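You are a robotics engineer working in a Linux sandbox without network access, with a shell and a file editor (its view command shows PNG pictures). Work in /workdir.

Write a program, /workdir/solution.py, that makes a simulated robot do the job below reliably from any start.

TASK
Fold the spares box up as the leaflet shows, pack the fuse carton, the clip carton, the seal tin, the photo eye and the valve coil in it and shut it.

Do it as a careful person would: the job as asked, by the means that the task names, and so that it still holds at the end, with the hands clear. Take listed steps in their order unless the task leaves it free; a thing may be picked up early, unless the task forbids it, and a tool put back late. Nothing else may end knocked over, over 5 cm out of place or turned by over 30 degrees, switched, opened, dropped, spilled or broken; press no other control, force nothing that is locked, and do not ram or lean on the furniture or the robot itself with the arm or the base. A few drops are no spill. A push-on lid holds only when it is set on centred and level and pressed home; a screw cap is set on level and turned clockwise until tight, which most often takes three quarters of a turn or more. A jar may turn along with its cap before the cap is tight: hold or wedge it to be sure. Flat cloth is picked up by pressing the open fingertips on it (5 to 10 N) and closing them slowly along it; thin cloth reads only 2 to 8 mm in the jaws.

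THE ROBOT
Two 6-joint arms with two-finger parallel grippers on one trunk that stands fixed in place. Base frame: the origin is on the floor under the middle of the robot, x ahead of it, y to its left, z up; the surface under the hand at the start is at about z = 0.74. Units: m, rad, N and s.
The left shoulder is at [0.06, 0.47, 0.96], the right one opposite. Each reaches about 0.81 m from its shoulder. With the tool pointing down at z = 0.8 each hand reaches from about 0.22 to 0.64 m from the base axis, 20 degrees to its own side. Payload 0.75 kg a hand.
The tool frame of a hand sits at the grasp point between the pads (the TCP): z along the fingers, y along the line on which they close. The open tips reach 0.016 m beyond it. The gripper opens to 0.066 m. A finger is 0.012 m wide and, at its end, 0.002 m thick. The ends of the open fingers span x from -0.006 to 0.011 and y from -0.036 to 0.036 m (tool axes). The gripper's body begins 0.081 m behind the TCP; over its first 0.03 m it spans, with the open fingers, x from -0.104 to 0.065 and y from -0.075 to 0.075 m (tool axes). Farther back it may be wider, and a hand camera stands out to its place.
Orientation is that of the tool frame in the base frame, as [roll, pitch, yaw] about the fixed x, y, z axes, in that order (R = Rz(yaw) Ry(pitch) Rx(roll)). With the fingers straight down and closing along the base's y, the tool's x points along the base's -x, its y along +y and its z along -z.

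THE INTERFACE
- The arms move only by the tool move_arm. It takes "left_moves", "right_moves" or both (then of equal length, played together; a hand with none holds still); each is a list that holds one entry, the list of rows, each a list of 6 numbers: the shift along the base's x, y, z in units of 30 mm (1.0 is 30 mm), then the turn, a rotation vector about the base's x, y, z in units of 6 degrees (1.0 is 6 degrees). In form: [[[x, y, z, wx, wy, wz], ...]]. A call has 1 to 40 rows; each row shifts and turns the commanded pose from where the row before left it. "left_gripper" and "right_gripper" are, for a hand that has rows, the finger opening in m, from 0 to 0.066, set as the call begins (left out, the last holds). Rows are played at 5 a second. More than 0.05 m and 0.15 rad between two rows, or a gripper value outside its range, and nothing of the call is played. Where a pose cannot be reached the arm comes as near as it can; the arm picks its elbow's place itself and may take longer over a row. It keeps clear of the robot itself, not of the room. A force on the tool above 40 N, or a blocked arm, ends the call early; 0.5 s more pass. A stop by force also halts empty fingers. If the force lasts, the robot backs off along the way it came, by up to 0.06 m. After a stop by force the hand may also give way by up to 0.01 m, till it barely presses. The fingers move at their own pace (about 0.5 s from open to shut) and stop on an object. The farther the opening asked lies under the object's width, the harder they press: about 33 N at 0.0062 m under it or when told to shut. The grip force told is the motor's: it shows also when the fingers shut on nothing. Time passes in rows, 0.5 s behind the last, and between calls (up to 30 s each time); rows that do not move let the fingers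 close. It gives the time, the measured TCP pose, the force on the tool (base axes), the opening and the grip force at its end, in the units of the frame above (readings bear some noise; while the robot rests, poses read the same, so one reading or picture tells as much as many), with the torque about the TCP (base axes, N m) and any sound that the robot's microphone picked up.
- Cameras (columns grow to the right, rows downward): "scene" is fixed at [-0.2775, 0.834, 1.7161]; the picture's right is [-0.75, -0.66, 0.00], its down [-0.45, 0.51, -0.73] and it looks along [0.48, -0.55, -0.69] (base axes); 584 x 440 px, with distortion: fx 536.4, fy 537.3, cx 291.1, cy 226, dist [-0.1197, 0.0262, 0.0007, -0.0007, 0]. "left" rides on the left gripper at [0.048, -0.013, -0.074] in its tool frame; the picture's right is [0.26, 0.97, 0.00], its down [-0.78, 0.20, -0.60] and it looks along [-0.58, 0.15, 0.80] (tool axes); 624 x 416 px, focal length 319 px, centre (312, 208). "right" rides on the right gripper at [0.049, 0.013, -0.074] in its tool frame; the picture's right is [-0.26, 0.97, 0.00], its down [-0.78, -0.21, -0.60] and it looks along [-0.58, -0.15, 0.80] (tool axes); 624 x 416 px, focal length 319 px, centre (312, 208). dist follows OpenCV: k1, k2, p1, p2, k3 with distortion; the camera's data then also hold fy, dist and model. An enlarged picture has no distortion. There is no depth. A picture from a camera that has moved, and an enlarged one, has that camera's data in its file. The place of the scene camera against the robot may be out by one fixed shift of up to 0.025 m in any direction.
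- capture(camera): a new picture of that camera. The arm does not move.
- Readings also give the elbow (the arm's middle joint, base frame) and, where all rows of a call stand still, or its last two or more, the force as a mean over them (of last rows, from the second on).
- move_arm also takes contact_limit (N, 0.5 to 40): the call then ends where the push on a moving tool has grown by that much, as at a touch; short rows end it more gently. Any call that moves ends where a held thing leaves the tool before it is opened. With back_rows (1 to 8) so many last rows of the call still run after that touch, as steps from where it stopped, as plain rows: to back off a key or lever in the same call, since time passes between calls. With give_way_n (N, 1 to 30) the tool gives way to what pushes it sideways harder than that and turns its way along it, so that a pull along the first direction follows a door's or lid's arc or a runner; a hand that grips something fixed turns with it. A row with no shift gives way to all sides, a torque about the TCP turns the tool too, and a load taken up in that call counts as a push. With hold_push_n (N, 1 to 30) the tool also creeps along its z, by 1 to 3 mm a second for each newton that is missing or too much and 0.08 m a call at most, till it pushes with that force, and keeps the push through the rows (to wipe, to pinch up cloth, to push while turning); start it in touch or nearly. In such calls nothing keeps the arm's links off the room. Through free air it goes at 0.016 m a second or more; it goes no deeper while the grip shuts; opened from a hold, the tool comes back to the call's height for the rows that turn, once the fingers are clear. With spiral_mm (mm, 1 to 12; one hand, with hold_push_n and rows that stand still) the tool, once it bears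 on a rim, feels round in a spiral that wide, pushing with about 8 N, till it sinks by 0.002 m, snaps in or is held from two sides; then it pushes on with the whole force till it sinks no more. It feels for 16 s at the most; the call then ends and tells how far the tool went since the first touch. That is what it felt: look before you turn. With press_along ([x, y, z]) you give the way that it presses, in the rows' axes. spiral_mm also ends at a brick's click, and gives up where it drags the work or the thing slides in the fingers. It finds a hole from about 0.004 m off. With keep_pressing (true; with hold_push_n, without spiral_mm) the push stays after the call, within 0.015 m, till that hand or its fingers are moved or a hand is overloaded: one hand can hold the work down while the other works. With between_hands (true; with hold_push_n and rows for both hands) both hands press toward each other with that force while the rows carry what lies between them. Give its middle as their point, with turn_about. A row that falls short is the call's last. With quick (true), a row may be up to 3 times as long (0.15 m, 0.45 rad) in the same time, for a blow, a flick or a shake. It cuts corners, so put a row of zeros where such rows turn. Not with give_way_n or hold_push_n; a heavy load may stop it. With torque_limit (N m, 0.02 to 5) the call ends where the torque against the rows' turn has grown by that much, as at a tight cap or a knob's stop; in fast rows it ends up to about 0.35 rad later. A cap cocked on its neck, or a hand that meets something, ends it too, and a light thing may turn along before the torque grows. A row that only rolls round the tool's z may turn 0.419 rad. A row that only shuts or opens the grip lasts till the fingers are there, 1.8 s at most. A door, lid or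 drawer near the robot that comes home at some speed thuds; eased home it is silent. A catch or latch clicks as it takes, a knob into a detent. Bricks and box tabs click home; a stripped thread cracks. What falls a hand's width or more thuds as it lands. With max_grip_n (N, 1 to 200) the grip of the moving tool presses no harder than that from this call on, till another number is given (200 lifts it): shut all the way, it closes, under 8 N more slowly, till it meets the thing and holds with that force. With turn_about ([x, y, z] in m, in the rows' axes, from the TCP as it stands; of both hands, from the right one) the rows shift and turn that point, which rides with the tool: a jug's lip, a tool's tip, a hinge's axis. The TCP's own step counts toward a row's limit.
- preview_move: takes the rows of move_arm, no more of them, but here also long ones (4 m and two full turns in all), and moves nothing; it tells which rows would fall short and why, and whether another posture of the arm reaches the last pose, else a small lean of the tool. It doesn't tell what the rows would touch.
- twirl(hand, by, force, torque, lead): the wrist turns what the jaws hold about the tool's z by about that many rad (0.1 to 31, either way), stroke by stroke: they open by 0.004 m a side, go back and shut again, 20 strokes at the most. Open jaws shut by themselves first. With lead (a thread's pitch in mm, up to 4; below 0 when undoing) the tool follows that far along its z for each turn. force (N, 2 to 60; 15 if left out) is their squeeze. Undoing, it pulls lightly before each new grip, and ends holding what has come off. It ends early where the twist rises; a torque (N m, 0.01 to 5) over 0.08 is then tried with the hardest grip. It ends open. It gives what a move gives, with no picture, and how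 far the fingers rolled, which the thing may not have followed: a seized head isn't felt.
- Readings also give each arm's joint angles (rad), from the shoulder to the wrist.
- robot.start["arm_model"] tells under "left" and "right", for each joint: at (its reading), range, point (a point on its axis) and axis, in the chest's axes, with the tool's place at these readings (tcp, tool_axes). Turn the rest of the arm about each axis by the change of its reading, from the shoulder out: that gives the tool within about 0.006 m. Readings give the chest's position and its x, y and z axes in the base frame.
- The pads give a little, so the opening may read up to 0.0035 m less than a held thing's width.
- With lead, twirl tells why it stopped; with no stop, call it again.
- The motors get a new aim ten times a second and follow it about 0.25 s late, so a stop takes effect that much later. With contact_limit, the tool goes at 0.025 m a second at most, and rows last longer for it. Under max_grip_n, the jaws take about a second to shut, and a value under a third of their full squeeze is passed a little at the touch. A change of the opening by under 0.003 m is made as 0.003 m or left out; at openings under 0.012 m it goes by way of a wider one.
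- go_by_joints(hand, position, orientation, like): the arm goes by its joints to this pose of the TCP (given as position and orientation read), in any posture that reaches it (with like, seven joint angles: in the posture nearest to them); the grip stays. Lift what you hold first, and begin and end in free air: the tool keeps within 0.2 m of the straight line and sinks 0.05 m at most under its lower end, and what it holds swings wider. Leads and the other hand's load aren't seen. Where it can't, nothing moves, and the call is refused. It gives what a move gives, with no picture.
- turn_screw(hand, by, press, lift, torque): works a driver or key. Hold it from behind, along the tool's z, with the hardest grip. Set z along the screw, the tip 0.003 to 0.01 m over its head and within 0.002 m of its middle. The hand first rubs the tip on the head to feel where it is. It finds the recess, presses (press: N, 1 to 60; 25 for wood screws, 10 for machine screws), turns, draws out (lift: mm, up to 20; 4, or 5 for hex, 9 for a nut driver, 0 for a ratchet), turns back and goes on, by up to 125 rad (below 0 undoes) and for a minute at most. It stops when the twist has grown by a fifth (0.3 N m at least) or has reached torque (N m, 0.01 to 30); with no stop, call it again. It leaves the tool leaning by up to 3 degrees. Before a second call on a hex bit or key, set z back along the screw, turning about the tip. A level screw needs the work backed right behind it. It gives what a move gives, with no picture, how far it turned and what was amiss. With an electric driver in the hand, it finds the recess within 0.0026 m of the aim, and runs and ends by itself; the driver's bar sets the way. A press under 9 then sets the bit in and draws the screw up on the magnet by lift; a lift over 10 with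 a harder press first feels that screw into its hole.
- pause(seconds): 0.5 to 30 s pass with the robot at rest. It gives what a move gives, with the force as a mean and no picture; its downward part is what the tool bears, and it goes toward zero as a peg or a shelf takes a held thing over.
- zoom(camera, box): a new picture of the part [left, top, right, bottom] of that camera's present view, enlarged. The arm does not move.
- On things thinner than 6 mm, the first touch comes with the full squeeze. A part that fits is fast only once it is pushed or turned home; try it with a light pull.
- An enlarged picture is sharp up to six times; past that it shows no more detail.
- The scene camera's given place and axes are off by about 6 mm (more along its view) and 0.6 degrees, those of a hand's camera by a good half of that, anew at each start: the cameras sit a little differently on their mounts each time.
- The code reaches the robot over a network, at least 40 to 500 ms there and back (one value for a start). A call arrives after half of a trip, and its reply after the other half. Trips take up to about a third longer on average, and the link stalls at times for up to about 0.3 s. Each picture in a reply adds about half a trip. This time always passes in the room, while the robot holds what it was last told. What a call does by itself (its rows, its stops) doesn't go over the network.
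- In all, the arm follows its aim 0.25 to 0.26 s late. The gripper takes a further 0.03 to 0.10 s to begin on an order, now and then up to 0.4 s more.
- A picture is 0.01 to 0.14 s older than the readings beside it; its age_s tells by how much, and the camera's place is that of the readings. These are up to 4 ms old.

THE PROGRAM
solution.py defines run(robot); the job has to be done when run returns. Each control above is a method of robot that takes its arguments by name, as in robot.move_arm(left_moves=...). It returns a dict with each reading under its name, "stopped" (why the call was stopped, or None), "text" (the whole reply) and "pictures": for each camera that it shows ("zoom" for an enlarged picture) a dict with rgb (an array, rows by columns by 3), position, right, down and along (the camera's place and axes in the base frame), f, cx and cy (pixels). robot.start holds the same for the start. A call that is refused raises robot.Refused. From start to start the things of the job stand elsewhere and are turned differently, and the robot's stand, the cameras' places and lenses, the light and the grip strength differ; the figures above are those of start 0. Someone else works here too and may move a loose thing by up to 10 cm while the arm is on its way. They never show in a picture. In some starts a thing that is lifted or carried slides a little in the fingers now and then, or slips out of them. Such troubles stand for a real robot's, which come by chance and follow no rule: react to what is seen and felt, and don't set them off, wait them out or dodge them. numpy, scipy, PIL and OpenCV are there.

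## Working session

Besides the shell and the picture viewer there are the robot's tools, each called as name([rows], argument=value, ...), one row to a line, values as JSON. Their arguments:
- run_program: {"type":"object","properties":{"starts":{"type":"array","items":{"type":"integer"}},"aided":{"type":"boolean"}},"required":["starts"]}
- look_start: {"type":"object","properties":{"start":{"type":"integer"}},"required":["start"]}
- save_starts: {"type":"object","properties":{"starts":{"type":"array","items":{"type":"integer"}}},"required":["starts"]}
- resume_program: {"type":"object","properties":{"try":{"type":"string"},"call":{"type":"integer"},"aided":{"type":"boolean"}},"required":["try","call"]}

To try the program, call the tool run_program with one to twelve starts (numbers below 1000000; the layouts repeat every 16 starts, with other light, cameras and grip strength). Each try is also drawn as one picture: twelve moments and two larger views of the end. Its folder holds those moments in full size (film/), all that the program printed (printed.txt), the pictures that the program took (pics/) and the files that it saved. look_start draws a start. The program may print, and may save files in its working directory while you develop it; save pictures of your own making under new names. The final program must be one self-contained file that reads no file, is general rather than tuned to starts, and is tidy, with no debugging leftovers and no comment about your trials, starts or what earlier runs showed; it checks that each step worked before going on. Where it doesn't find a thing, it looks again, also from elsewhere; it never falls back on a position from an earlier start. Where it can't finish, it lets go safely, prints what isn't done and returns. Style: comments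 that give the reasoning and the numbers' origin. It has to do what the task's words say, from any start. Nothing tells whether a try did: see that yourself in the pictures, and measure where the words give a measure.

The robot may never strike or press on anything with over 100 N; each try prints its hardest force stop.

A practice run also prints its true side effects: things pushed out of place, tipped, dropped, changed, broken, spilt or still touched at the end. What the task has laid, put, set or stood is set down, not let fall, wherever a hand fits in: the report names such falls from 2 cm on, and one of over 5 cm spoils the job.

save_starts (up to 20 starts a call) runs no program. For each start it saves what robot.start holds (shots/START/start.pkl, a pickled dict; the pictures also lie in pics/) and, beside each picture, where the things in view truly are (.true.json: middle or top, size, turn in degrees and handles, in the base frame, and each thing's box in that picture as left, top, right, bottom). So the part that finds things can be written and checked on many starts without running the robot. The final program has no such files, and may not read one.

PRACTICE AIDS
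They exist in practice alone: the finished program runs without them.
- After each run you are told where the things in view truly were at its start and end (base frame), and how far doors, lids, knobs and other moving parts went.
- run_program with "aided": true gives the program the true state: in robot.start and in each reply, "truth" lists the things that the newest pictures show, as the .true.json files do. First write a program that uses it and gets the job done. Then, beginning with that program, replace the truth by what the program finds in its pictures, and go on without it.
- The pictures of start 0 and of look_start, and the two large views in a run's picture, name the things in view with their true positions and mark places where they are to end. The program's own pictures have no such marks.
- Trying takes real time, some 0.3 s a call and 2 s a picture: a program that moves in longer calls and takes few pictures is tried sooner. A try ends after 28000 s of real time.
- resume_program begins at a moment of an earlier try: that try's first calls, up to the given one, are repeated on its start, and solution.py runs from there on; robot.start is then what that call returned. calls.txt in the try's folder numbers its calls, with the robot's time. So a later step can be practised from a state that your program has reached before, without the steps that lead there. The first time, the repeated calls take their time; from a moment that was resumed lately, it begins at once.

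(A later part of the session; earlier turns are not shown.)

run_program(starts=[1,3,4,6,7,9,10,11], aided=true)

```text
start 1: the program ran to its end; ended at 681 s after 398 calls; force stops 0; side effects: none; picture: runs/073_start1/film.png
truly, at the start (base frame, m): spares box middle [0.402, 0.022, 0.741], turned -9.0 degrees; fuse carton middle [0.576, -0.222, 0.75], turned 39.0 degrees; spares box inside top [0.402, 0.024, 0.743], turned -9.0 degrees; clip carton middle [0.417, 0.423, 0.75], turned -179.0 degrees; seal tin middle [0.424, -0.301, 0.749], turned 16.0 degrees; photo eye middle [0.284, -0.235, 0.75], turned -31.0 degrees; valve coil middle [0.559, 0.389, 0.751], turned 42.0 degrees; spares box back wall middle [0.419, 0.129, 0.741], turned to -0.0 degrees (shut 90.0, open 0.0); spares box lid middle [0.434, 0.231, 0.741], turned to 0.0 degrees (shut 90.0, open 0.0); spares box left back ear middle [0.297, 0.147, 0.741], turned to 0.0 degrees (shut 90.0, open 0.0); spares box left lid wing middle [0.323, 0.251, 0.741], turned to 0.0 degrees (shut 90.0, open 0.0); spares box left side middle [0.28, 0.041, 0.741], turned to 0.0 degrees (shut 90.0, open 0.0); spares box right back ear middle [0.54, 0.11, 0.741], turned to 0.0 degrees (shut 90.0, open 0.0); spares box lid flap middle [0.449, 0.328, 0.741], turned to 0.0 degrees (shut 90.0, open 0.0); spares box right lid wing middle [0.546, 0.217, 0.741], turned to 0.0 degrees (shut 90.0, open 0.0); spares box left front ear middle [0.264, -0.066, 0.741], turned to -0.0 degrees (shut 90.0, open 0.0)
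truly, at the end (base frame, m): spares box middle [0.35, 0.031, 0.742], turned -8.0 degrees; fuse carton middle [0.397, -0.466, 0.75], turned 30.0 degrees; spares box inside top [0.35, 0.033, 0.743], turned -8.0 degrees; clip carton middle [0.486, 0.432, 0.75], turned 29.0 degrees; seal tin middle [0.457, -0.383, 0.749], turned 15.0 degrees; photo eye middle [0.356, -0.374, 0.75], turned -120.0 degrees; valve coil middle [0.559, 0.389, 0.751], turned 42.0 degrees; spares box lid flap middle [0.393, 0.338, 0.742], turned to 0.0 degrees (shut 90.0, open 0.0); spares box left lid wing middle [0.269, 0.26, 0.742], turned to 0.0 degrees (shut 90.0, open 0.0); spares box lid middle [0.379, 0.241, 0.741], turned to 0.1 degrees (shut 90.0, open 0.0); spares box left back ear middle [0.251, 0.147, 0.769], turned to -39.7 degrees (shut 90.0, open 0.0); spares box right lid wing middle [0.491, 0.228, 0.742], turned to 0.0 degrees (shut 90.0, open 0.0); spares box back wall middle [0.365, 0.139, 0.742], turned to -0.1 degrees (shut 90.0, open 0.0); spares box inner wall middle [0.326, -0.134, 0.742], turned to -0.0 degrees (shut 90.0, open 0.0); spares box right back ear middle [0.469, 0.122, 0.768], turned to -14.6 degrees (shut 90.0, open 0.0); spares box wall top middle [0.331, -0.105, 0.742], turned to 0.1 degrees (shut 90.0, open 0.0)
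truly, parts that move: spares box back wall turns from 90 (shut) to 0 (open) degrees: -0 at the start, -0.2 to 0.1 on the way, -0.1 at the end; spares box lid turns from 90 (shut) to 0 (open) degrees: 0 at the start, -0.1 to 0.1 on the way, 0.1 at the end; spares box left back ear turns from 90 (shut) to 0 (open) degrees: 0 at the start, -71.9 to 0.1 on the way, -39.7 at the end; spares box left lid wing turns from 90 (shut) to 0 (open) degrees: 0 at the start, 0 to 0 on the way, 0 at the end; spares box left side turns from 90 (shut) to 0 (open) degrees: 0 at the start, 0 to 158.9 on the way, 93.2 at the end; spares box right back ear turns from 90 (shut) to 0 (open) degrees: 0 at the start, -32.4 to 0 on the way, -14.6 at the end; spares box lid flap turns from 90 (shut) to 0 (open) degrees: 0 at the start, 0 to 0 on the way, 0 at the end; spares box right lid wing turns from 90 (shut) to 0 (open) degrees: 0 at the start, 0 to 0 on the way, 0 at the end
FAILED 4 turn in the near back ear the left arm cannot reach that far
real 778 s calls 0:60 1:110 2:62 3:59 total 390

start 3: the program ran to its end; ended at 1745 s after 906 calls; force stops 0; side effects: none; picture: runs/073_start3/film.png
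truly, at the start (base frame, m): spares box middle [0.371, 0.032, 0.741], turned -3.0 degrees; fuse carton middle [0.254, -0.302, 0.75], turned 14.0 degrees; spares box inside top [0.371, 0.034, 0.743], turned -3.0 degrees; clip carton middle [0.547, 0.413, 0.75], turned -56.0 degrees; seal tin middle [0.543, -0.212, 0.749], turned 110.0 degrees; photo eye middle [0.42, -0.261, 0.75], turned -46.0 degrees; valve coil middle [0.414, 0.388, 0.751], turned -31.0 degrees; spares box wall top middle [0.364, -0.106, 0.741], turned to -0.0 degrees (shut 90.0, open 0.0); spares box inner wall middle [0.362, -0.135, 0.741], turned to -0.0 degrees (shut 90.0, open 0.0); spares box front wall middle [0.365, -0.076, 0.741], turned to -0.0 degrees (shut 90.0, open 0.0); spares box lid middle [0.383, 0.243, 0.741], turned to 0.0 degrees (shut 90.0, open 0.0); spares box back wall middle [0.377, 0.14, 0.741], turned to -0.0 degrees (shut 90.0, open 0.0); spares box left front ear middle [0.243, -0.068, 0.741], turned to -0.0 degrees (shut 90.0, open 0.0); spares box left lid wing middle [0.27, 0.253, 0.741], turned to 0.0 degrees (shut 90.0, open 0.0); spares box left back ear middle [0.254, 0.146, 0.741], turned to 0.0 degrees (shut 90.0, open 0.0); spares box right lid wing middle [0.495, 0.241, 0.741], turned to 0.0 degrees (shut 90.0, open 0.0)
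truly, at the end (base frame, m): spares box middle [0.376, -0.008, 0.741], turned 1.0 degrees; valve coil middle [0.328, -0.047, 0.754], turned -90.0 degrees; spares box wall top middle [0.377, -0.086, 0.794], turned to 90.8 degrees (shut 90.0, open 0.0); spares box left front ear middle [0.31, -0.087, 0.768], turned to 89.6 degrees (shut 90.0, open 0.0); spares box front wall middle [0.377, -0.09, 0.768], turned to 89.5 degrees (shut 90.0, open 0.0); spares box lid flap middle [0.377, -0.078, 0.777], turned to 88.5 degrees (shut 90.0, open 0.0); spares box inner wall middle [0.377, -0.083, 0.768], turned to 88.7 degrees (shut 90.0, open 0.0); spares box back wall middle [0.375, 0.075, 0.768], turned to 87.5 degrees (shut 90.0, open 0.0)
truly, parts that move: spares box wall top turns from 90 (shut) to 0 (open) degrees: -0 at the start, -0.4 to 98.5 on the way, 90.8 at the end; spares box inner wall turns from 90 (shut) to 0 (open) degrees: -0 at the start, -0 to 110 on the way, 88.7 at the end; spares box front wall turns from 90 (shut) to 0 (open) degrees: -0 at the start, -0.1 to 90.7 on the way, 89.5 at the end; spares box lid turns from 90 (shut) to 0 (open) degrees: 0 at the start, -0.7 to 92.4 on the way, 90.7 at the end; spares box back wall turns from 90 (shut) to 0 (open) degrees: -0 at the start, -1.3 to 90.6 on the way, 87.5 at the end; spares box left front ear turns from 90 (shut) to 0 (open) degrees: -0 at the start, -45.3 to 151.4 on the way, 89.6 at the end; spares box left lid wing turns from 90 (shut) to 0 (open) degrees: 0 at the start, 0 to 156.3 on the way, 89.7 at the end; spares box left back ear turns from 90 (shut) to 0 (open) degrees: 0 at the start, -45.3 to 151.7 on the way, 89.6 at the end
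real 2148 s calls 0:61 1:128 2:53 3:42 4:30 5:15 6:39 7:15 8:118 9:47 10:73 11:40 12:29 13:33 14:34 15:31 16:28 17:31 18:41 19:9 total 897

start 4: the program ran to its end; ended at 536 s after 259 calls; force stops 0; side effects: none; picture: runs/073_start4/film.png
truly, at the start (base frame, m): spares box middle [0.411, 0.049, 0.741], turned -155.0 degrees; fuse carton middle [0.3, -0.329, 0.75], turned -172.0 degrees; spares box inside top [0.412, 0.048, 0.743], turned -155.0 degrees; clip carton middle [0.599, 0.202, 0.75], turned -163.0 degrees; seal tin middle [0.333, -0.481, 0.749], turned 68.0 degrees; photo eye middle [0.373, -0.324, 0.75], turned 76.0 degrees; valve coil middle [0.391, 0.302, 0.751], turned -29.0 degrees; spares box right lid wing middle [0.399, -0.193, 0.741], turned to 0.0 degrees (shut 90.0, open 0.0); spares box lid flap middle [0.541, -0.232, 0.741], turned to 0.0 degrees (shut 90.0, open 0.0); spares box lid middle [0.5, -0.142, 0.741], turned to 0.0 degrees (shut 90.0, open 0.0); spares box right back ear middle [0.345, -0.1, 0.741], turned to 0.0 degrees (shut 90.0, open 0.0); spares box right front ear middle [0.254, 0.095, 0.741], turned to -0.0 degrees (shut 90.0, open 0.0); spares box back wall middle [0.457, -0.049, 0.741], turned to -0.0 degrees (shut 90.0, open 0.0); spares box right side middle [0.299, -0.002, 0.741], turned to 0.0 degrees (shut 90.0, open 0.0); spares box front wall middle [0.366, 0.148, 0.741], turned to -0.0 degrees (shut 90.0, open 0.0); spares box wall top middle [0.353, 0.175, 0.741], turned to -0.0 degrees (shut 90.0, open 0.0)
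truly, at the end (base frame, m): spares box middle [0.292, -0.009, 0.742], turned -156.0 degrees; fuse carton middle [0.4, -0.431, 0.75], turned -150.0 degrees; spares box inside top [0.293, -0.011, 0.743], turned -156.0 degrees; clip carton middle [0.487, 0.369, 0.75], turned 180.0 degrees; seal tin middle [0.333, -0.481, 0.749], turned 68.0 degrees; photo eye middle [0.488, -0.43, 0.75], turned 30.0 degrees; valve coil middle [0.409, 0.368, 0.751], turned -2.0 degrees; spares box lid flap middle [0.42, -0.291, 0.742], turned to 0.0 degrees (shut 90.0, open 0.0); spares box right lid wing middle [0.278, -0.251, 0.742], turned to 0.1 degrees (shut 90.0, open 0.0); spares box lid middle [0.379, -0.202, 0.741], turned to 0.0 degrees (shut 90.0, open 0.0); spares box left front ear middle [0.358, 0.139, 0.752], turned to 0.0 degrees (shut 90.0, open 0.0); spares box right back ear middle [0.225, -0.158, 0.742], turned to 0.9 degrees (shut 90.0, open 0.0); spares box inner wall middle [0.223, 0.144, 0.742], turned to -0.0 degrees (shut 90.0, open 0.0); spares box left lid wing middle [0.483, -0.158, 0.742], turned to 0.0 degrees (shut 90.0, open 0.0); spares box back wall middle [0.337, -0.108, 0.741], turned to -0.0 degrees (shut 90.0, open 0.0); spares box wall top middle [0.236, 0.117, 0.742], turned to -0.0 degrees (shut 90.0, open 0.0)
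truly, parts that move: spares box right lid wing turns from 90 (shut) to 0 (open) degrees: 0 at the start, 0 to 0.1 on the way, 0.1 at the end; spares box lid flap turns from 90 (shut) to 0 (open) degrees: 0 at the start, 0 to 0 on the way, 0 at the end; spares box lid turns from 90 (shut) to 0 (open) degrees: 0 at the start, 0 to 0 on the way, 0 at the end; spares box right back ear turns from 90 (shut) to 0 (open) degrees: 0 at the start, 0 to 0.9 on the way, 0.9 at the end; spares box right front ear turns from 90 (shut) to 0 (open) degrees: -0 at the start, -0 to -0 on the way, 0 at the end; spares box back wall turns from 90 (shut) to 0 (open) degrees: -0 at the start, -0 to -0 on the way, -0 at the end; spares box right side turns from 90 (shut) to 0 (open) degrees: 0 at the start, 0 to 0.1 on the way, 0 at the end; spares box front wall turns from 90 (shut) to 0 (open) degrees: -0 at the start, -0 to 0.1 on the way, 0 at the end
FAILED 2 fold up the far side the box is not to be made out
real 555 s calls 0:61 1:105 total 251

start 6: the program ran to its end; ended at 808 s after 421 calls; force stops 0; side effects: none; picture: runs/073_start6/film.png
truly, at the start (base frame, m): spares box middle [0.365, -0.115, 0.741], turned 5.0 degrees; fuse carton middle [0.4, -0.461, 0.75], turned -78.0 degrees; spares box inside top [0.365, -0.114, 0.743], turned 5.0 degrees; clip carton middle [0.567, 0.248, 0.75], turned -36.0 degrees; seal tin middle [0.503, -0.483, 0.749], turned -149.0 degrees; photo eye middle [0.551, -0.218, 0.75], turned -134.0 degrees; valve coil middle [0.404, 0.331, 0.751], turned 119.0 degrees; spares box lid middle [0.346, 0.095, 0.741], turned to 0.0 degrees (shut 90.0, open 0.0); spares box back wall middle [0.355, -0.008,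 0.741], turned to -0.0 degrees (shut 90.0, open 0.0); spares box left lid wing middle [0.233, 0.088, 0.741], turned to 0.0 degrees (shut 90.0, open 0.0); spares box lid flap middle [0.336, 0.193, 0.741], turned to 0.0 degrees (shut 90.0, open 0.0); spares box right lid wing middle [0.457, 0.109, 0.741], turned to 0.0 degrees (shut 90.0, open 0.0); spares box left back ear middle [0.233, -0.02, 0.741], turned to 0.0 degrees (shut 90.0, open 0.0); spares box inner wall middle [0.381, -0.282, 0.741], turned to -0.0 degrees (shut 90.0, open 0.0); spares box right back ear middle [0.478, 0.003, 0.741], turned to 0.0 degrees (shut 90.0, open 0.0); spares box wall top middle [0.379, -0.253, 0.741], turned to -0.0 degrees (shut 90.0, open 0.0)
truly, at the end (base frame, m): spares box middle [0.36, -0.056, 0.742], turned -3.0 degrees; fuse carton middle [0.4, -0.461, 0.75], turned -78.0 degrees; spares box inside top [0.36, -0.055, 0.743], turned -3.0 degrees; seal tin middle [0.503, -0.483, 0.749], turned -149.0 degrees; photo eye middle [0.39, -0.371, 0.75], turned 180.0 degrees; spares box lid flap middle [0.376, 0.253, 0.742], turned to 0.1 degrees (shut 90.0, open 0.0); spares box inner wall middle [0.352, -0.224, 0.742], turned to -0.0 degrees (shut 90.0, open 0.0); spares box wall top middle [0.353, -0.194, 0.742], turned to 0.1 degrees (shut 90.0, open 0.0); spares box left front ear middle [0.244, -0.155, 0.768], turned to -27.2 degrees (shut 90.0, open 0.0); spares box front wall middle [0.355, -0.164, 0.742], turned to 0.2 degrees (shut 90.0, open 0.0); spares box left lid wing middle [0.259, 0.164, 0.742], turned to 0.1 degrees (shut 90.0, open 0.0); spares box right front ear middle [0.459, -0.168, 0.768], turned to -11.7 degrees (shut 90.0, open 0.0); spares box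 lid middle [0.371, 0.155, 0.741], turned to 0.1 degrees (shut 90.0, open 0.0); spares box right lid wing middle [0.483, 0.152, 0.742], turned to 0.1 degrees (shut 90.0, open 0.0); spares box left side middle [0.263, -0.051, 0.768], turned to 88.4 degrees (shut 90.0, open 0.0); spares box right side middle [0.458, -0.061, 0.768], turned to 86.9 degrees (shut 90.0, open 0.0)
truly, parts that move: spares box lid turns from 90 (shut) to 0 (open) degrees: 0 at the start, 0 to 0.1 on the way, 0.1 at the end; spares box back wall turns from 90 (shut) to 0 (open) degrees: -0 at the start, -1 to -0 on the way, -0.1 at the end; spares box left lid wing turns from 90 (shut) to 0 (open) degrees: 0 at the start, 0 to 0.1 on the way, 0.1 at the end; spares box lid flap turns from 90 (shut) to 0 (open) degrees: 0 at the start, 0 to 0.1 on the way, 0.1 at the end; spares box right lid wing turns from 90 (shut) to 0 (open) degrees: 0 at the start, 0 to 0.1 on the way, 0.1 at the end; spares box left back ear turns from 90 (shut) to 0 (open) degrees: 0 at the start, -55.4 to 152.2 on the way, 89.9 at the end; spares box inner wall turns from 90 (shut) to 0 (open) degrees: -0 at the start, -0 to -0 on the way, -0 at the end; spares box right back ear turns from 90 (shut) to 0 (open) degrees: 0 at the start, -27.9 to 152.8 on the way, 90.3 at the end
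FAILED 6 turn in the near front ear the right arm cannot reach that far
real 939 s calls 0:61 1:92 2:64 3:43 4:34 5:17 total 413

start 7: the program ran to its end; ended at 852 s after 455 calls; force stops 0; side effects: none; picture: runs/073_start7/film.png
truly, at the start (base frame, m): spares box middle [0.433, -0.065, 0.741], turned 9.0 degrees; fuse carton middle [0.679, -0.224, 0.75], turned 23.0 degrees; spares box inside top [0.432, -0.063, 0.743], turned 9.0 degrees; clip carton middle [0.382, 0.374, 0.75], turned -86.0 degrees; seal tin middle [0.428, -0.314, 0.749], turned -85.0 degrees; photo eye middle [0.288, -0.346, 0.75], turned -147.0 degrees; valve coil middle [0.285, 0.306, 0.751], turned 171.0 degrees; spares box left back ear middle [0.294, 0.022, 0.741], turned to 0.0 degrees (shut 90.0, open 0.0); spares box left lid wing middle [0.287, 0.129, 0.741], turned to 0.0 degrees (shut 90.0, open 0.0); spares box back wall middle [0.415, 0.042, 0.741], turned to -0.0 degrees (shut 90.0, open 0.0); spares box lid middle [0.399, 0.144, 0.741], turned to 0.0 degrees (shut 90.0, open 0.0); spares box left side middle [0.311, -0.084, 0.741], turned to 0.0 degrees (shut 90.0, open 0.0); spares box lid flap middle [0.383, 0.241, 0.741], turned to 0.0 degrees (shut 90.0, open 0.0); spares box right lid wing middle [0.509, 0.165, 0.741], turned to 0.0 degrees (shut 90.0, open 0.0); spares box right back ear middle [0.537, 0.061, 0.741], turned to 0.0 degrees (shut 90.0, open 0.0); spares box left front ear middle [0.328, -0.19, 0.741], turned to -0.0 degrees (shut 90.0, open 0.0)
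truly, at the end (base frame, m): spares box middle [0.376, -0.055, 0.742], turned -8.0 degrees; fuse carton middle [0.679, -0.224, 0.75], turned 23.0 degrees; spares box inside top [0.376, -0.053, 0.743], turned -8.0 degrees; clip carton middle [0.402, 0.432, 0.75], turned -150.0 degrees; seal tin middle [0.4, -0.371, 0.749], turned -144.0 degrees; photo eye middle [0.288, -0.346, 0.75], turned -147.0 degrees; valve coil middle [0.487, 0.43, 0.751], turned 29.0 degrees; spares box lid flap middle [0.419, 0.252, 0.742], turned to 0.0 degrees (shut 90.0, open 0.0); spares box inner wall middle [0.353, -0.221, 0.742], turned to -0.0 degrees (shut 90.0, open 0.0); spares box wall top middle [0.357, -0.192, 0.742], turned to 0.1 degrees (shut 90.0, open 0.0); spares box left lid wing middle [0.294, 0.173, 0.742], turned to 0.1 degrees (shut 90.0, open 0.0); spares box left front ear middle [0.255, -0.145, 0.768], turned to -20.5 degrees (shut 90.0, open 0.0); spares box right front ear middle [0.463, -0.175, 0.768], turned to -7.5 degrees (shut 90.0, open 0.0); spares box front wall middle [0.361, -0.162, 0.742], turned to 0.1 degrees (shut 90.0, open 0.0); spares box lid middle [0.405, 0.155, 0.741], turned to 0.1 degrees (shut 90.0, open 0.0); spares box right lid wing middle [0.517, 0.142, 0.742], turned to 0.1 degrees (shut 90.0, open 0.0)
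truly, parts that move: spares box left back ear turns from 90 (shut) to 0 (open) degrees: 0 at the start, -43.8 to 152.5 on the way, 89.1 at the end; spares box left lid wing turns from 90 (shut) to 0 (open) degrees: 0 at the start, 0 to 0.1 on the way, 0.1 at the end; spares box back wall turns from 90 (shut) to 0 (open) degrees: -0 at the start, -1.3 to 0.1 on the way, -0.1 at the end; spares box lid turns from 90 (shut) to 0 (open) degrees: 0 at the start, -0.1 to 0.1 on the way, 0.1 at the end; spares box left side turns from 90 (shut) to 0 (open) degrees: 0 at the start, 0 to 150.7 on the way, 88 at the end; spares box lid flap turns from 90 (shut) to 0 (open) degrees: 0 at the start, 0 to 0 on the way, 0 at the end; spares box right lid wing turns from 90 (shut) to 0 (open) degrees: 0 at the start, 0 to 0.1 on the way, 0.1 at the end; spares box right back ear turns from 90 (shut) to 0 (open) degrees: 0 at the start, -20.8 to 152 on the way, 90 at the end
FAILED 6 turn in the near front ear the right arm cannot reach that far
real 1013 s calls 0:61 1:92 2:88 3:41 4:61 5:17 total 447

start 9: the program ran to its end; ended at 824 s after 411 calls; force stops 0; side effects: none; picture: runs/073_start9/film.png
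truly, at the start (base frame, m): spares box middle [0.331, -0.058, 0.741], turned -3.0 degrees; fuse carton middle [0.321, -0.367, 0.75], turned -157.0 degrees; spares box inside top [0.331, -0.056, 0.743], turned -3.0 degrees; clip carton middle [0.256, 0.324, 0.75], turned 84.0 degrees; photo eye middle [0.453, -0.286, 0.75], turned 78.0 degrees; valve coil middle [0.35, 0.328, 0.751], turned 132.0 degrees; spares box right front ear middle [0.448, -0.172, 0.741], turned to -0.0 degrees (shut 90.0, open 0.0); spares box inner wall middle [0.322, -0.225, 0.741], turned to -0.0 degrees (shut 90.0, open 0.0); spares box back wall middle [0.336, 0.05, 0.741], turned to -0.0 degrees (shut 90.0, open 0.0); spares box wall top middle [0.324, -0.196, 0.741], turned to -0.0 degrees (shut 90.0, open 0.0); spares box left back ear middle [0.213, 0.056, 0.741], turned to 0.0 degrees (shut 90.0, open 0.0); spares box left side middle [0.208, -0.052, 0.741], turned to 0.0 degrees (shut 90.0, open 0.0); spares box front wall middle [0.325, -0.166, 0.741], turned to -0.0 degrees (shut 90.0, open 0.0); spares box lid middle [0.341, 0.153, 0.741], turned to 0.0 degrees (shut 90.0, open 0.0); spares box left lid wing middle [0.229, 0.162, 0.741], turned to 0.0 degrees (shut 90.0, open 0.0); spares box right back ear middle [0.459, 0.043, 0.741], turned to 0.0 degrees (shut 90.0, open 0.0)
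truly, at the end (base frame, m): spares box middle [0.361, -0.047, 0.742], turned -3.0 degrees; fuse carton middle [0.321, -0.367, 0.75], turned -157.0 degrees; spares box inside top [0.361, -0.045, 0.743], turned -3.0 degrees; clip carton middle [0.489, 0.434, 0.75], turned 29.0 degrees; seal tin middle [0.398, -0.429, 0.749], turned -11.0 degrees; photo eye middle [0.487, -0.368, 0.75], turned 29.0 degrees; valve coil middle [0.403, 0.433, 0.751], turned 30.0 degrees; spares box lid flap middle [0.378, 0.262, 0.742], turned to 0.0 degrees (shut 90.0, open 0.0); spares box inner wall middle [0.351, -0.214, 0.742], turned to -0.0 degrees (shut 90.0, open 0.0); spares box wall top middle [0.353, -0.185, 0.742], turned to 0.1 degrees (shut 90.0, open 0.0); spares box left front ear middle [0.248, -0.146, 0.768], turned to -21.0 degrees (shut 90.0, open 0.0); spares box left lid wing middle [0.261, 0.174, 0.742], turned to 0.1 degrees (shut 90.0, open 0.0); spares box front wall middle [0.355, -0.155, 0.742], turned to 0.1 degrees (shut 90.0, open 0.0); spares box lid middle [0.373, 0.164, 0.741], turned to 0.0 degrees (shut 90.0, open 0.0); spares box right front ear middle [0.459, -0.159, 0.768], turned to -12.5 degrees (shut 90.0, open 0.0); spares box right lid wing middle [0.485, 0.161, 0.742], turned to 0.1 degrees (shut 90.0, open 0.0)
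truly, parts that move: spares box right front ear turns from 90 (shut) to 0 (open) degrees: -0 at the start, -28.4 to -0 on the way, -12.5 at the end; spares box inner wall turns from 90 (shut) to 0 (open) degrees: -0 at the start, -0 to -0 on the way, -0 at the end; spares box back wall turns from 90 (shut) to 0 (open) degrees: -0 at the start, -1.3 to -0 on the way, -0.1 at the end; spares box wall top turns from 90 (shut) to 0 (open) degrees: -0 at the start, -0 to 0.1 on the way, 0.1 at the end; spares box left back ear turns from 90 (shut) to 0 (open) degrees: 0 at the start, -46.2 to 152 on the way, 88.5 at the end; spares box left side turns from 90 (shut) to 0 (open) degrees: 0 at the start, 0 to 151.3 on the way, 89.2 at the end; spares box front wall turns from 90 (shut) to 0 (open) degrees: -0 at the start, -0 to 1.2 on the way, 0.1 at the end; spares box lid turns from 90 (shut) to 0 (open) degrees: 0 at the start, -0.1 to 0.1 on the way, 0 at the end
FAILED 6 turn in the near front ear the right arm cannot reach that far
real 973 s calls 0:61 1:92 2:50 3:43 4:35 5:14 total 403

start 10: the program ran to its end; ended at 1747 s after 837 calls; force stops 1, the hardest at 40 N; side effects: none; picture: runs/073_start10/film.png
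truly, at the start (base frame, m): spares box middle [0.478, 0.029, 0.741], turned -17.0 degrees; fuse carton middle [0.65, -0.275, 0.75], turned 112.0 degrees; spares box inside top [0.479, 0.031, 0.743], turned -17.0 degrees; clip carton middle [0.358, 0.508, 0.75], turned -137.0 degrees; seal tin middle [0.653, -0.134, 0.749], turned 9.0 degrees; photo eye middle [0.448, -0.248, 0.75], turned -25.0 degrees; valve coil middle [0.51, 0.444, 0.751], turned -155.0 degrees; spares box left back ear middle [0.392, 0.168, 0.741], turned to 0.0 degrees (shut 90.0, open 0.0); spares box left lid wing middle [0.434, 0.267, 0.741], turned to 0.0 degrees (shut 90.0, open 0.0); spares box left side middle [0.36, 0.066, 0.741], turned to 0.0 degrees (shut 90.0, open 0.0); spares box back wall middle [0.51, 0.133, 0.741], turned to -0.0 degrees (shut 90.0, open 0.0); spares box lid middle [0.54, 0.231, 0.741], turned to 0.0 degrees (shut 90.0, open 0.0); spares box lid flap middle [0.569, 0.325, 0.741], turned to 0.0 degrees (shut 90.0, open 0.0); spares box left front ear middle [0.329, -0.037, 0.741], turned to -0.0 degrees (shut 90.0, open 0.0); spares box right lid wing middle [0.649, 0.201, 0.741], turned to 0.0 degrees (shut 90.0, open 0.0); spares box right back ear middle [0.627, 0.096, 0.741], turned to 0.0 degrees (shut 90.0, open 0.0)
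truly, at the end (base frame, m): spares box middle [0.376, -0.011, 0.741], turned 0.0 degrees; spares box wall top middle [0.375, -0.089, 0.795], turned to 89.2 degrees (shut 90.0, open 0.0); spares box left front ear middle [0.308, -0.089, 0.768], turned to 89.6 degrees (shut 90.0, open 0.0); spares box front wall middle [0.375, -0.092, 0.768], turned to 89.5 degrees (shut 90.0, open 0.0); spares box lid flap middle [0.375, -0.081, 0.776], turned to 88.3 degrees (shut 90.0, open 0.0); spares box left back ear middle [0.308, 0.068, 0.768], turned to 89.5 degrees (shut 90.0, open 0.0); spares box back wall middle [0.376, 0.072, 0.768], turned to 87.5 degrees (shut 90.0, open 0.0)
truly, parts that move: spares box left back ear turns from 90 (shut) to 0 (open) degrees: 0 at the start, -30.5 to 151.9 on the way, 89.5 at the end; spares box left lid wing turns from 90 (shut) to 0 (open) degrees: 0 at the start, 0 to 156.6 on the way, 91.1 at the end; spares box left side turns from 90 (shut) to 0 (open) degrees: 0 at the start, 0 to 147.5 on the way, 88.9 at the end; spares box back wall turns from 90 (shut) to 0 (open) degrees: -0 at the start, -0.9 to 90.7 on the way, 87.5 at the end; spares box lid turns from 90 (shut) to 0 (open) degrees: 0 at the start, -1.1 to 92 on the way, 91 at the end; spares box lid flap turns from 90 (shut) to 0 (open) degrees: 0 at the start, 0 to 129 on the way, 88.3 at the end; spares box left front ear turns from 90 (shut) to 0 (open) degrees: -0 at the start, -30.5 to 151.8 on the way, 89.6 at the end; spares box right lid wing turns from 90 (shut) to 0 (open) degrees: 0 at the start, 0 to 165.2 on the way, 97.5 at the end
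real 2115 s calls 0:60 1:32 2:66 3:45 4:56 5:17 6:27 7:21 8:92 9:46 10:54 11:41 12:32 13:48 14:36 15:33 16:33 17:36 18:44 19:8 total 827

start 11: the program ran to its end; ended at 2005 s after 870 calls; force stops 0; side effects: none; picture: runs/073_start11/film.png
truly, at the start (base frame, m): spares box middle [0.346, -0.123, 0.741], turned -7.0 degrees; fuse carton middle [0.276, -0.375, 0.75], turned 173.0 degrees; spares box inside top [0.346, -0.121, 0.743], turned -7.0 degrees; clip carton middle [0.503, 0.367, 0.75], turned 153.0 degrees; seal tin middle [0.36, -0.444, 0.749], turned 49.0 degrees; photo eye middle [0.474, -0.428, 0.75], turned -69.0 degrees; valve coil middle [0.455, 0.28, 0.751], turned -75.0 degrees; spares box back wall middle [0.36, -0.016, 0.741], turned to -0.0 degrees (shut 90.0, open 0.0); spares box lid middle [0.373, 0.087, 0.741], turned to 0.0 degrees (shut 90.0, open 0.0); spares box left back ear middle [0.238, -0.001, 0.741], turned to 0.0 degrees (shut 90.0, open 0.0); spares box left lid wing middle [0.262, 0.104, 0.741], turned to 0.0 degrees (shut 90.0, open 0.0); spares box inner wall middle [0.325, -0.289, 0.741], turned to -0.0 degrees (shut 90.0, open 0.0); spares box wall top middle [0.329, -0.26, 0.741], turned to -0.0 degrees (shut 90.0, open 0.0); spares box right back ear middle [0.482, -0.032, 0.741], turned to 0.0 degrees (shut 90.0, open 0.0); spares box right front ear middle [0.455, -0.245, 0.741], turned to -0.0 degrees (shut 90.0, open 0.0); spares box right lid wing middle [0.485, 0.076, 0.741], turned to 0.0 degrees (shut 90.0, open 0.0)
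truly, at the end (base frame, m): spares box middle [0.371, -0.014, 0.741], turned -2.0 degrees; valve coil middle [0.323, -0.039, 0.754], turned 87.0 degrees; spares box wall top middle [0.368, -0.092, 0.795], turned to 90.2 degrees (shut 90.0, open 0.0); spares box front wall middle [0.367, -0.095, 0.768], turned to 89.5 degrees (shut 90.0, open 0.0); spares box left front ear middle [0.3, -0.089, 0.768], turned to 89.6 degrees (shut 90.0, open 0.0); spares box lid flap middle [0.368, -0.084, 0.774], turned to 86.9 degrees (shut 90.0, open 0.0); spares box back wall middle [0.374, 0.069, 0.768], turned to 87.6 degrees (shut 90.0, open 0.0)
truly, parts that move: spares box back wall turns from 90 (shut) to 0 (open) degrees: -0 at the start, -1.4 to 90.6 on the way, 87.6 at the end; spares box lid turns from 90 (shut) to 0 (open) degrees: 0 at the start, -0.9 to 92.9 on the way, 91.7 at the end; spares box left back ear turns from 90 (shut) to 0 (open) degrees: 0 at the start, -41.8 to 151.4 on the way, 89.5 at the end; spares box left lid wing turns from 90 (shut) to 0 (open) degrees: 0 at the start, 0 to 161.3 on the way, 90.2 at the end; spares box inner wall turns from 90 (shut) to 0 (open) degrees: -0 at the start, -0 to 109.6 on the way, 90.1 at the end; spares box wall top turns from 90 (shut) to 0 (open) degrees: -0 at the start, -0.3 to 98.3 on the way, 90.2 at the end; spares box right back ear turns from 90 (shut) to 0 (open) degrees: 0 at the start, -27.9 to 152.1 on the way, 89.5 at the end; spares box right front ear turns from 90 (shut) to 0 (open) degrees: -0 at the start, -27.9 to 152.2 on the way, 89.6 at the end
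real 2419 s calls 0:62 1:65 2:60 3:53 4:32 5:16 6:26 7:16 8:115 9:84 10:55 11:44 12:14 13:30 14:38 15:34 16:29 17:39 18:41 19:8 total 861
```

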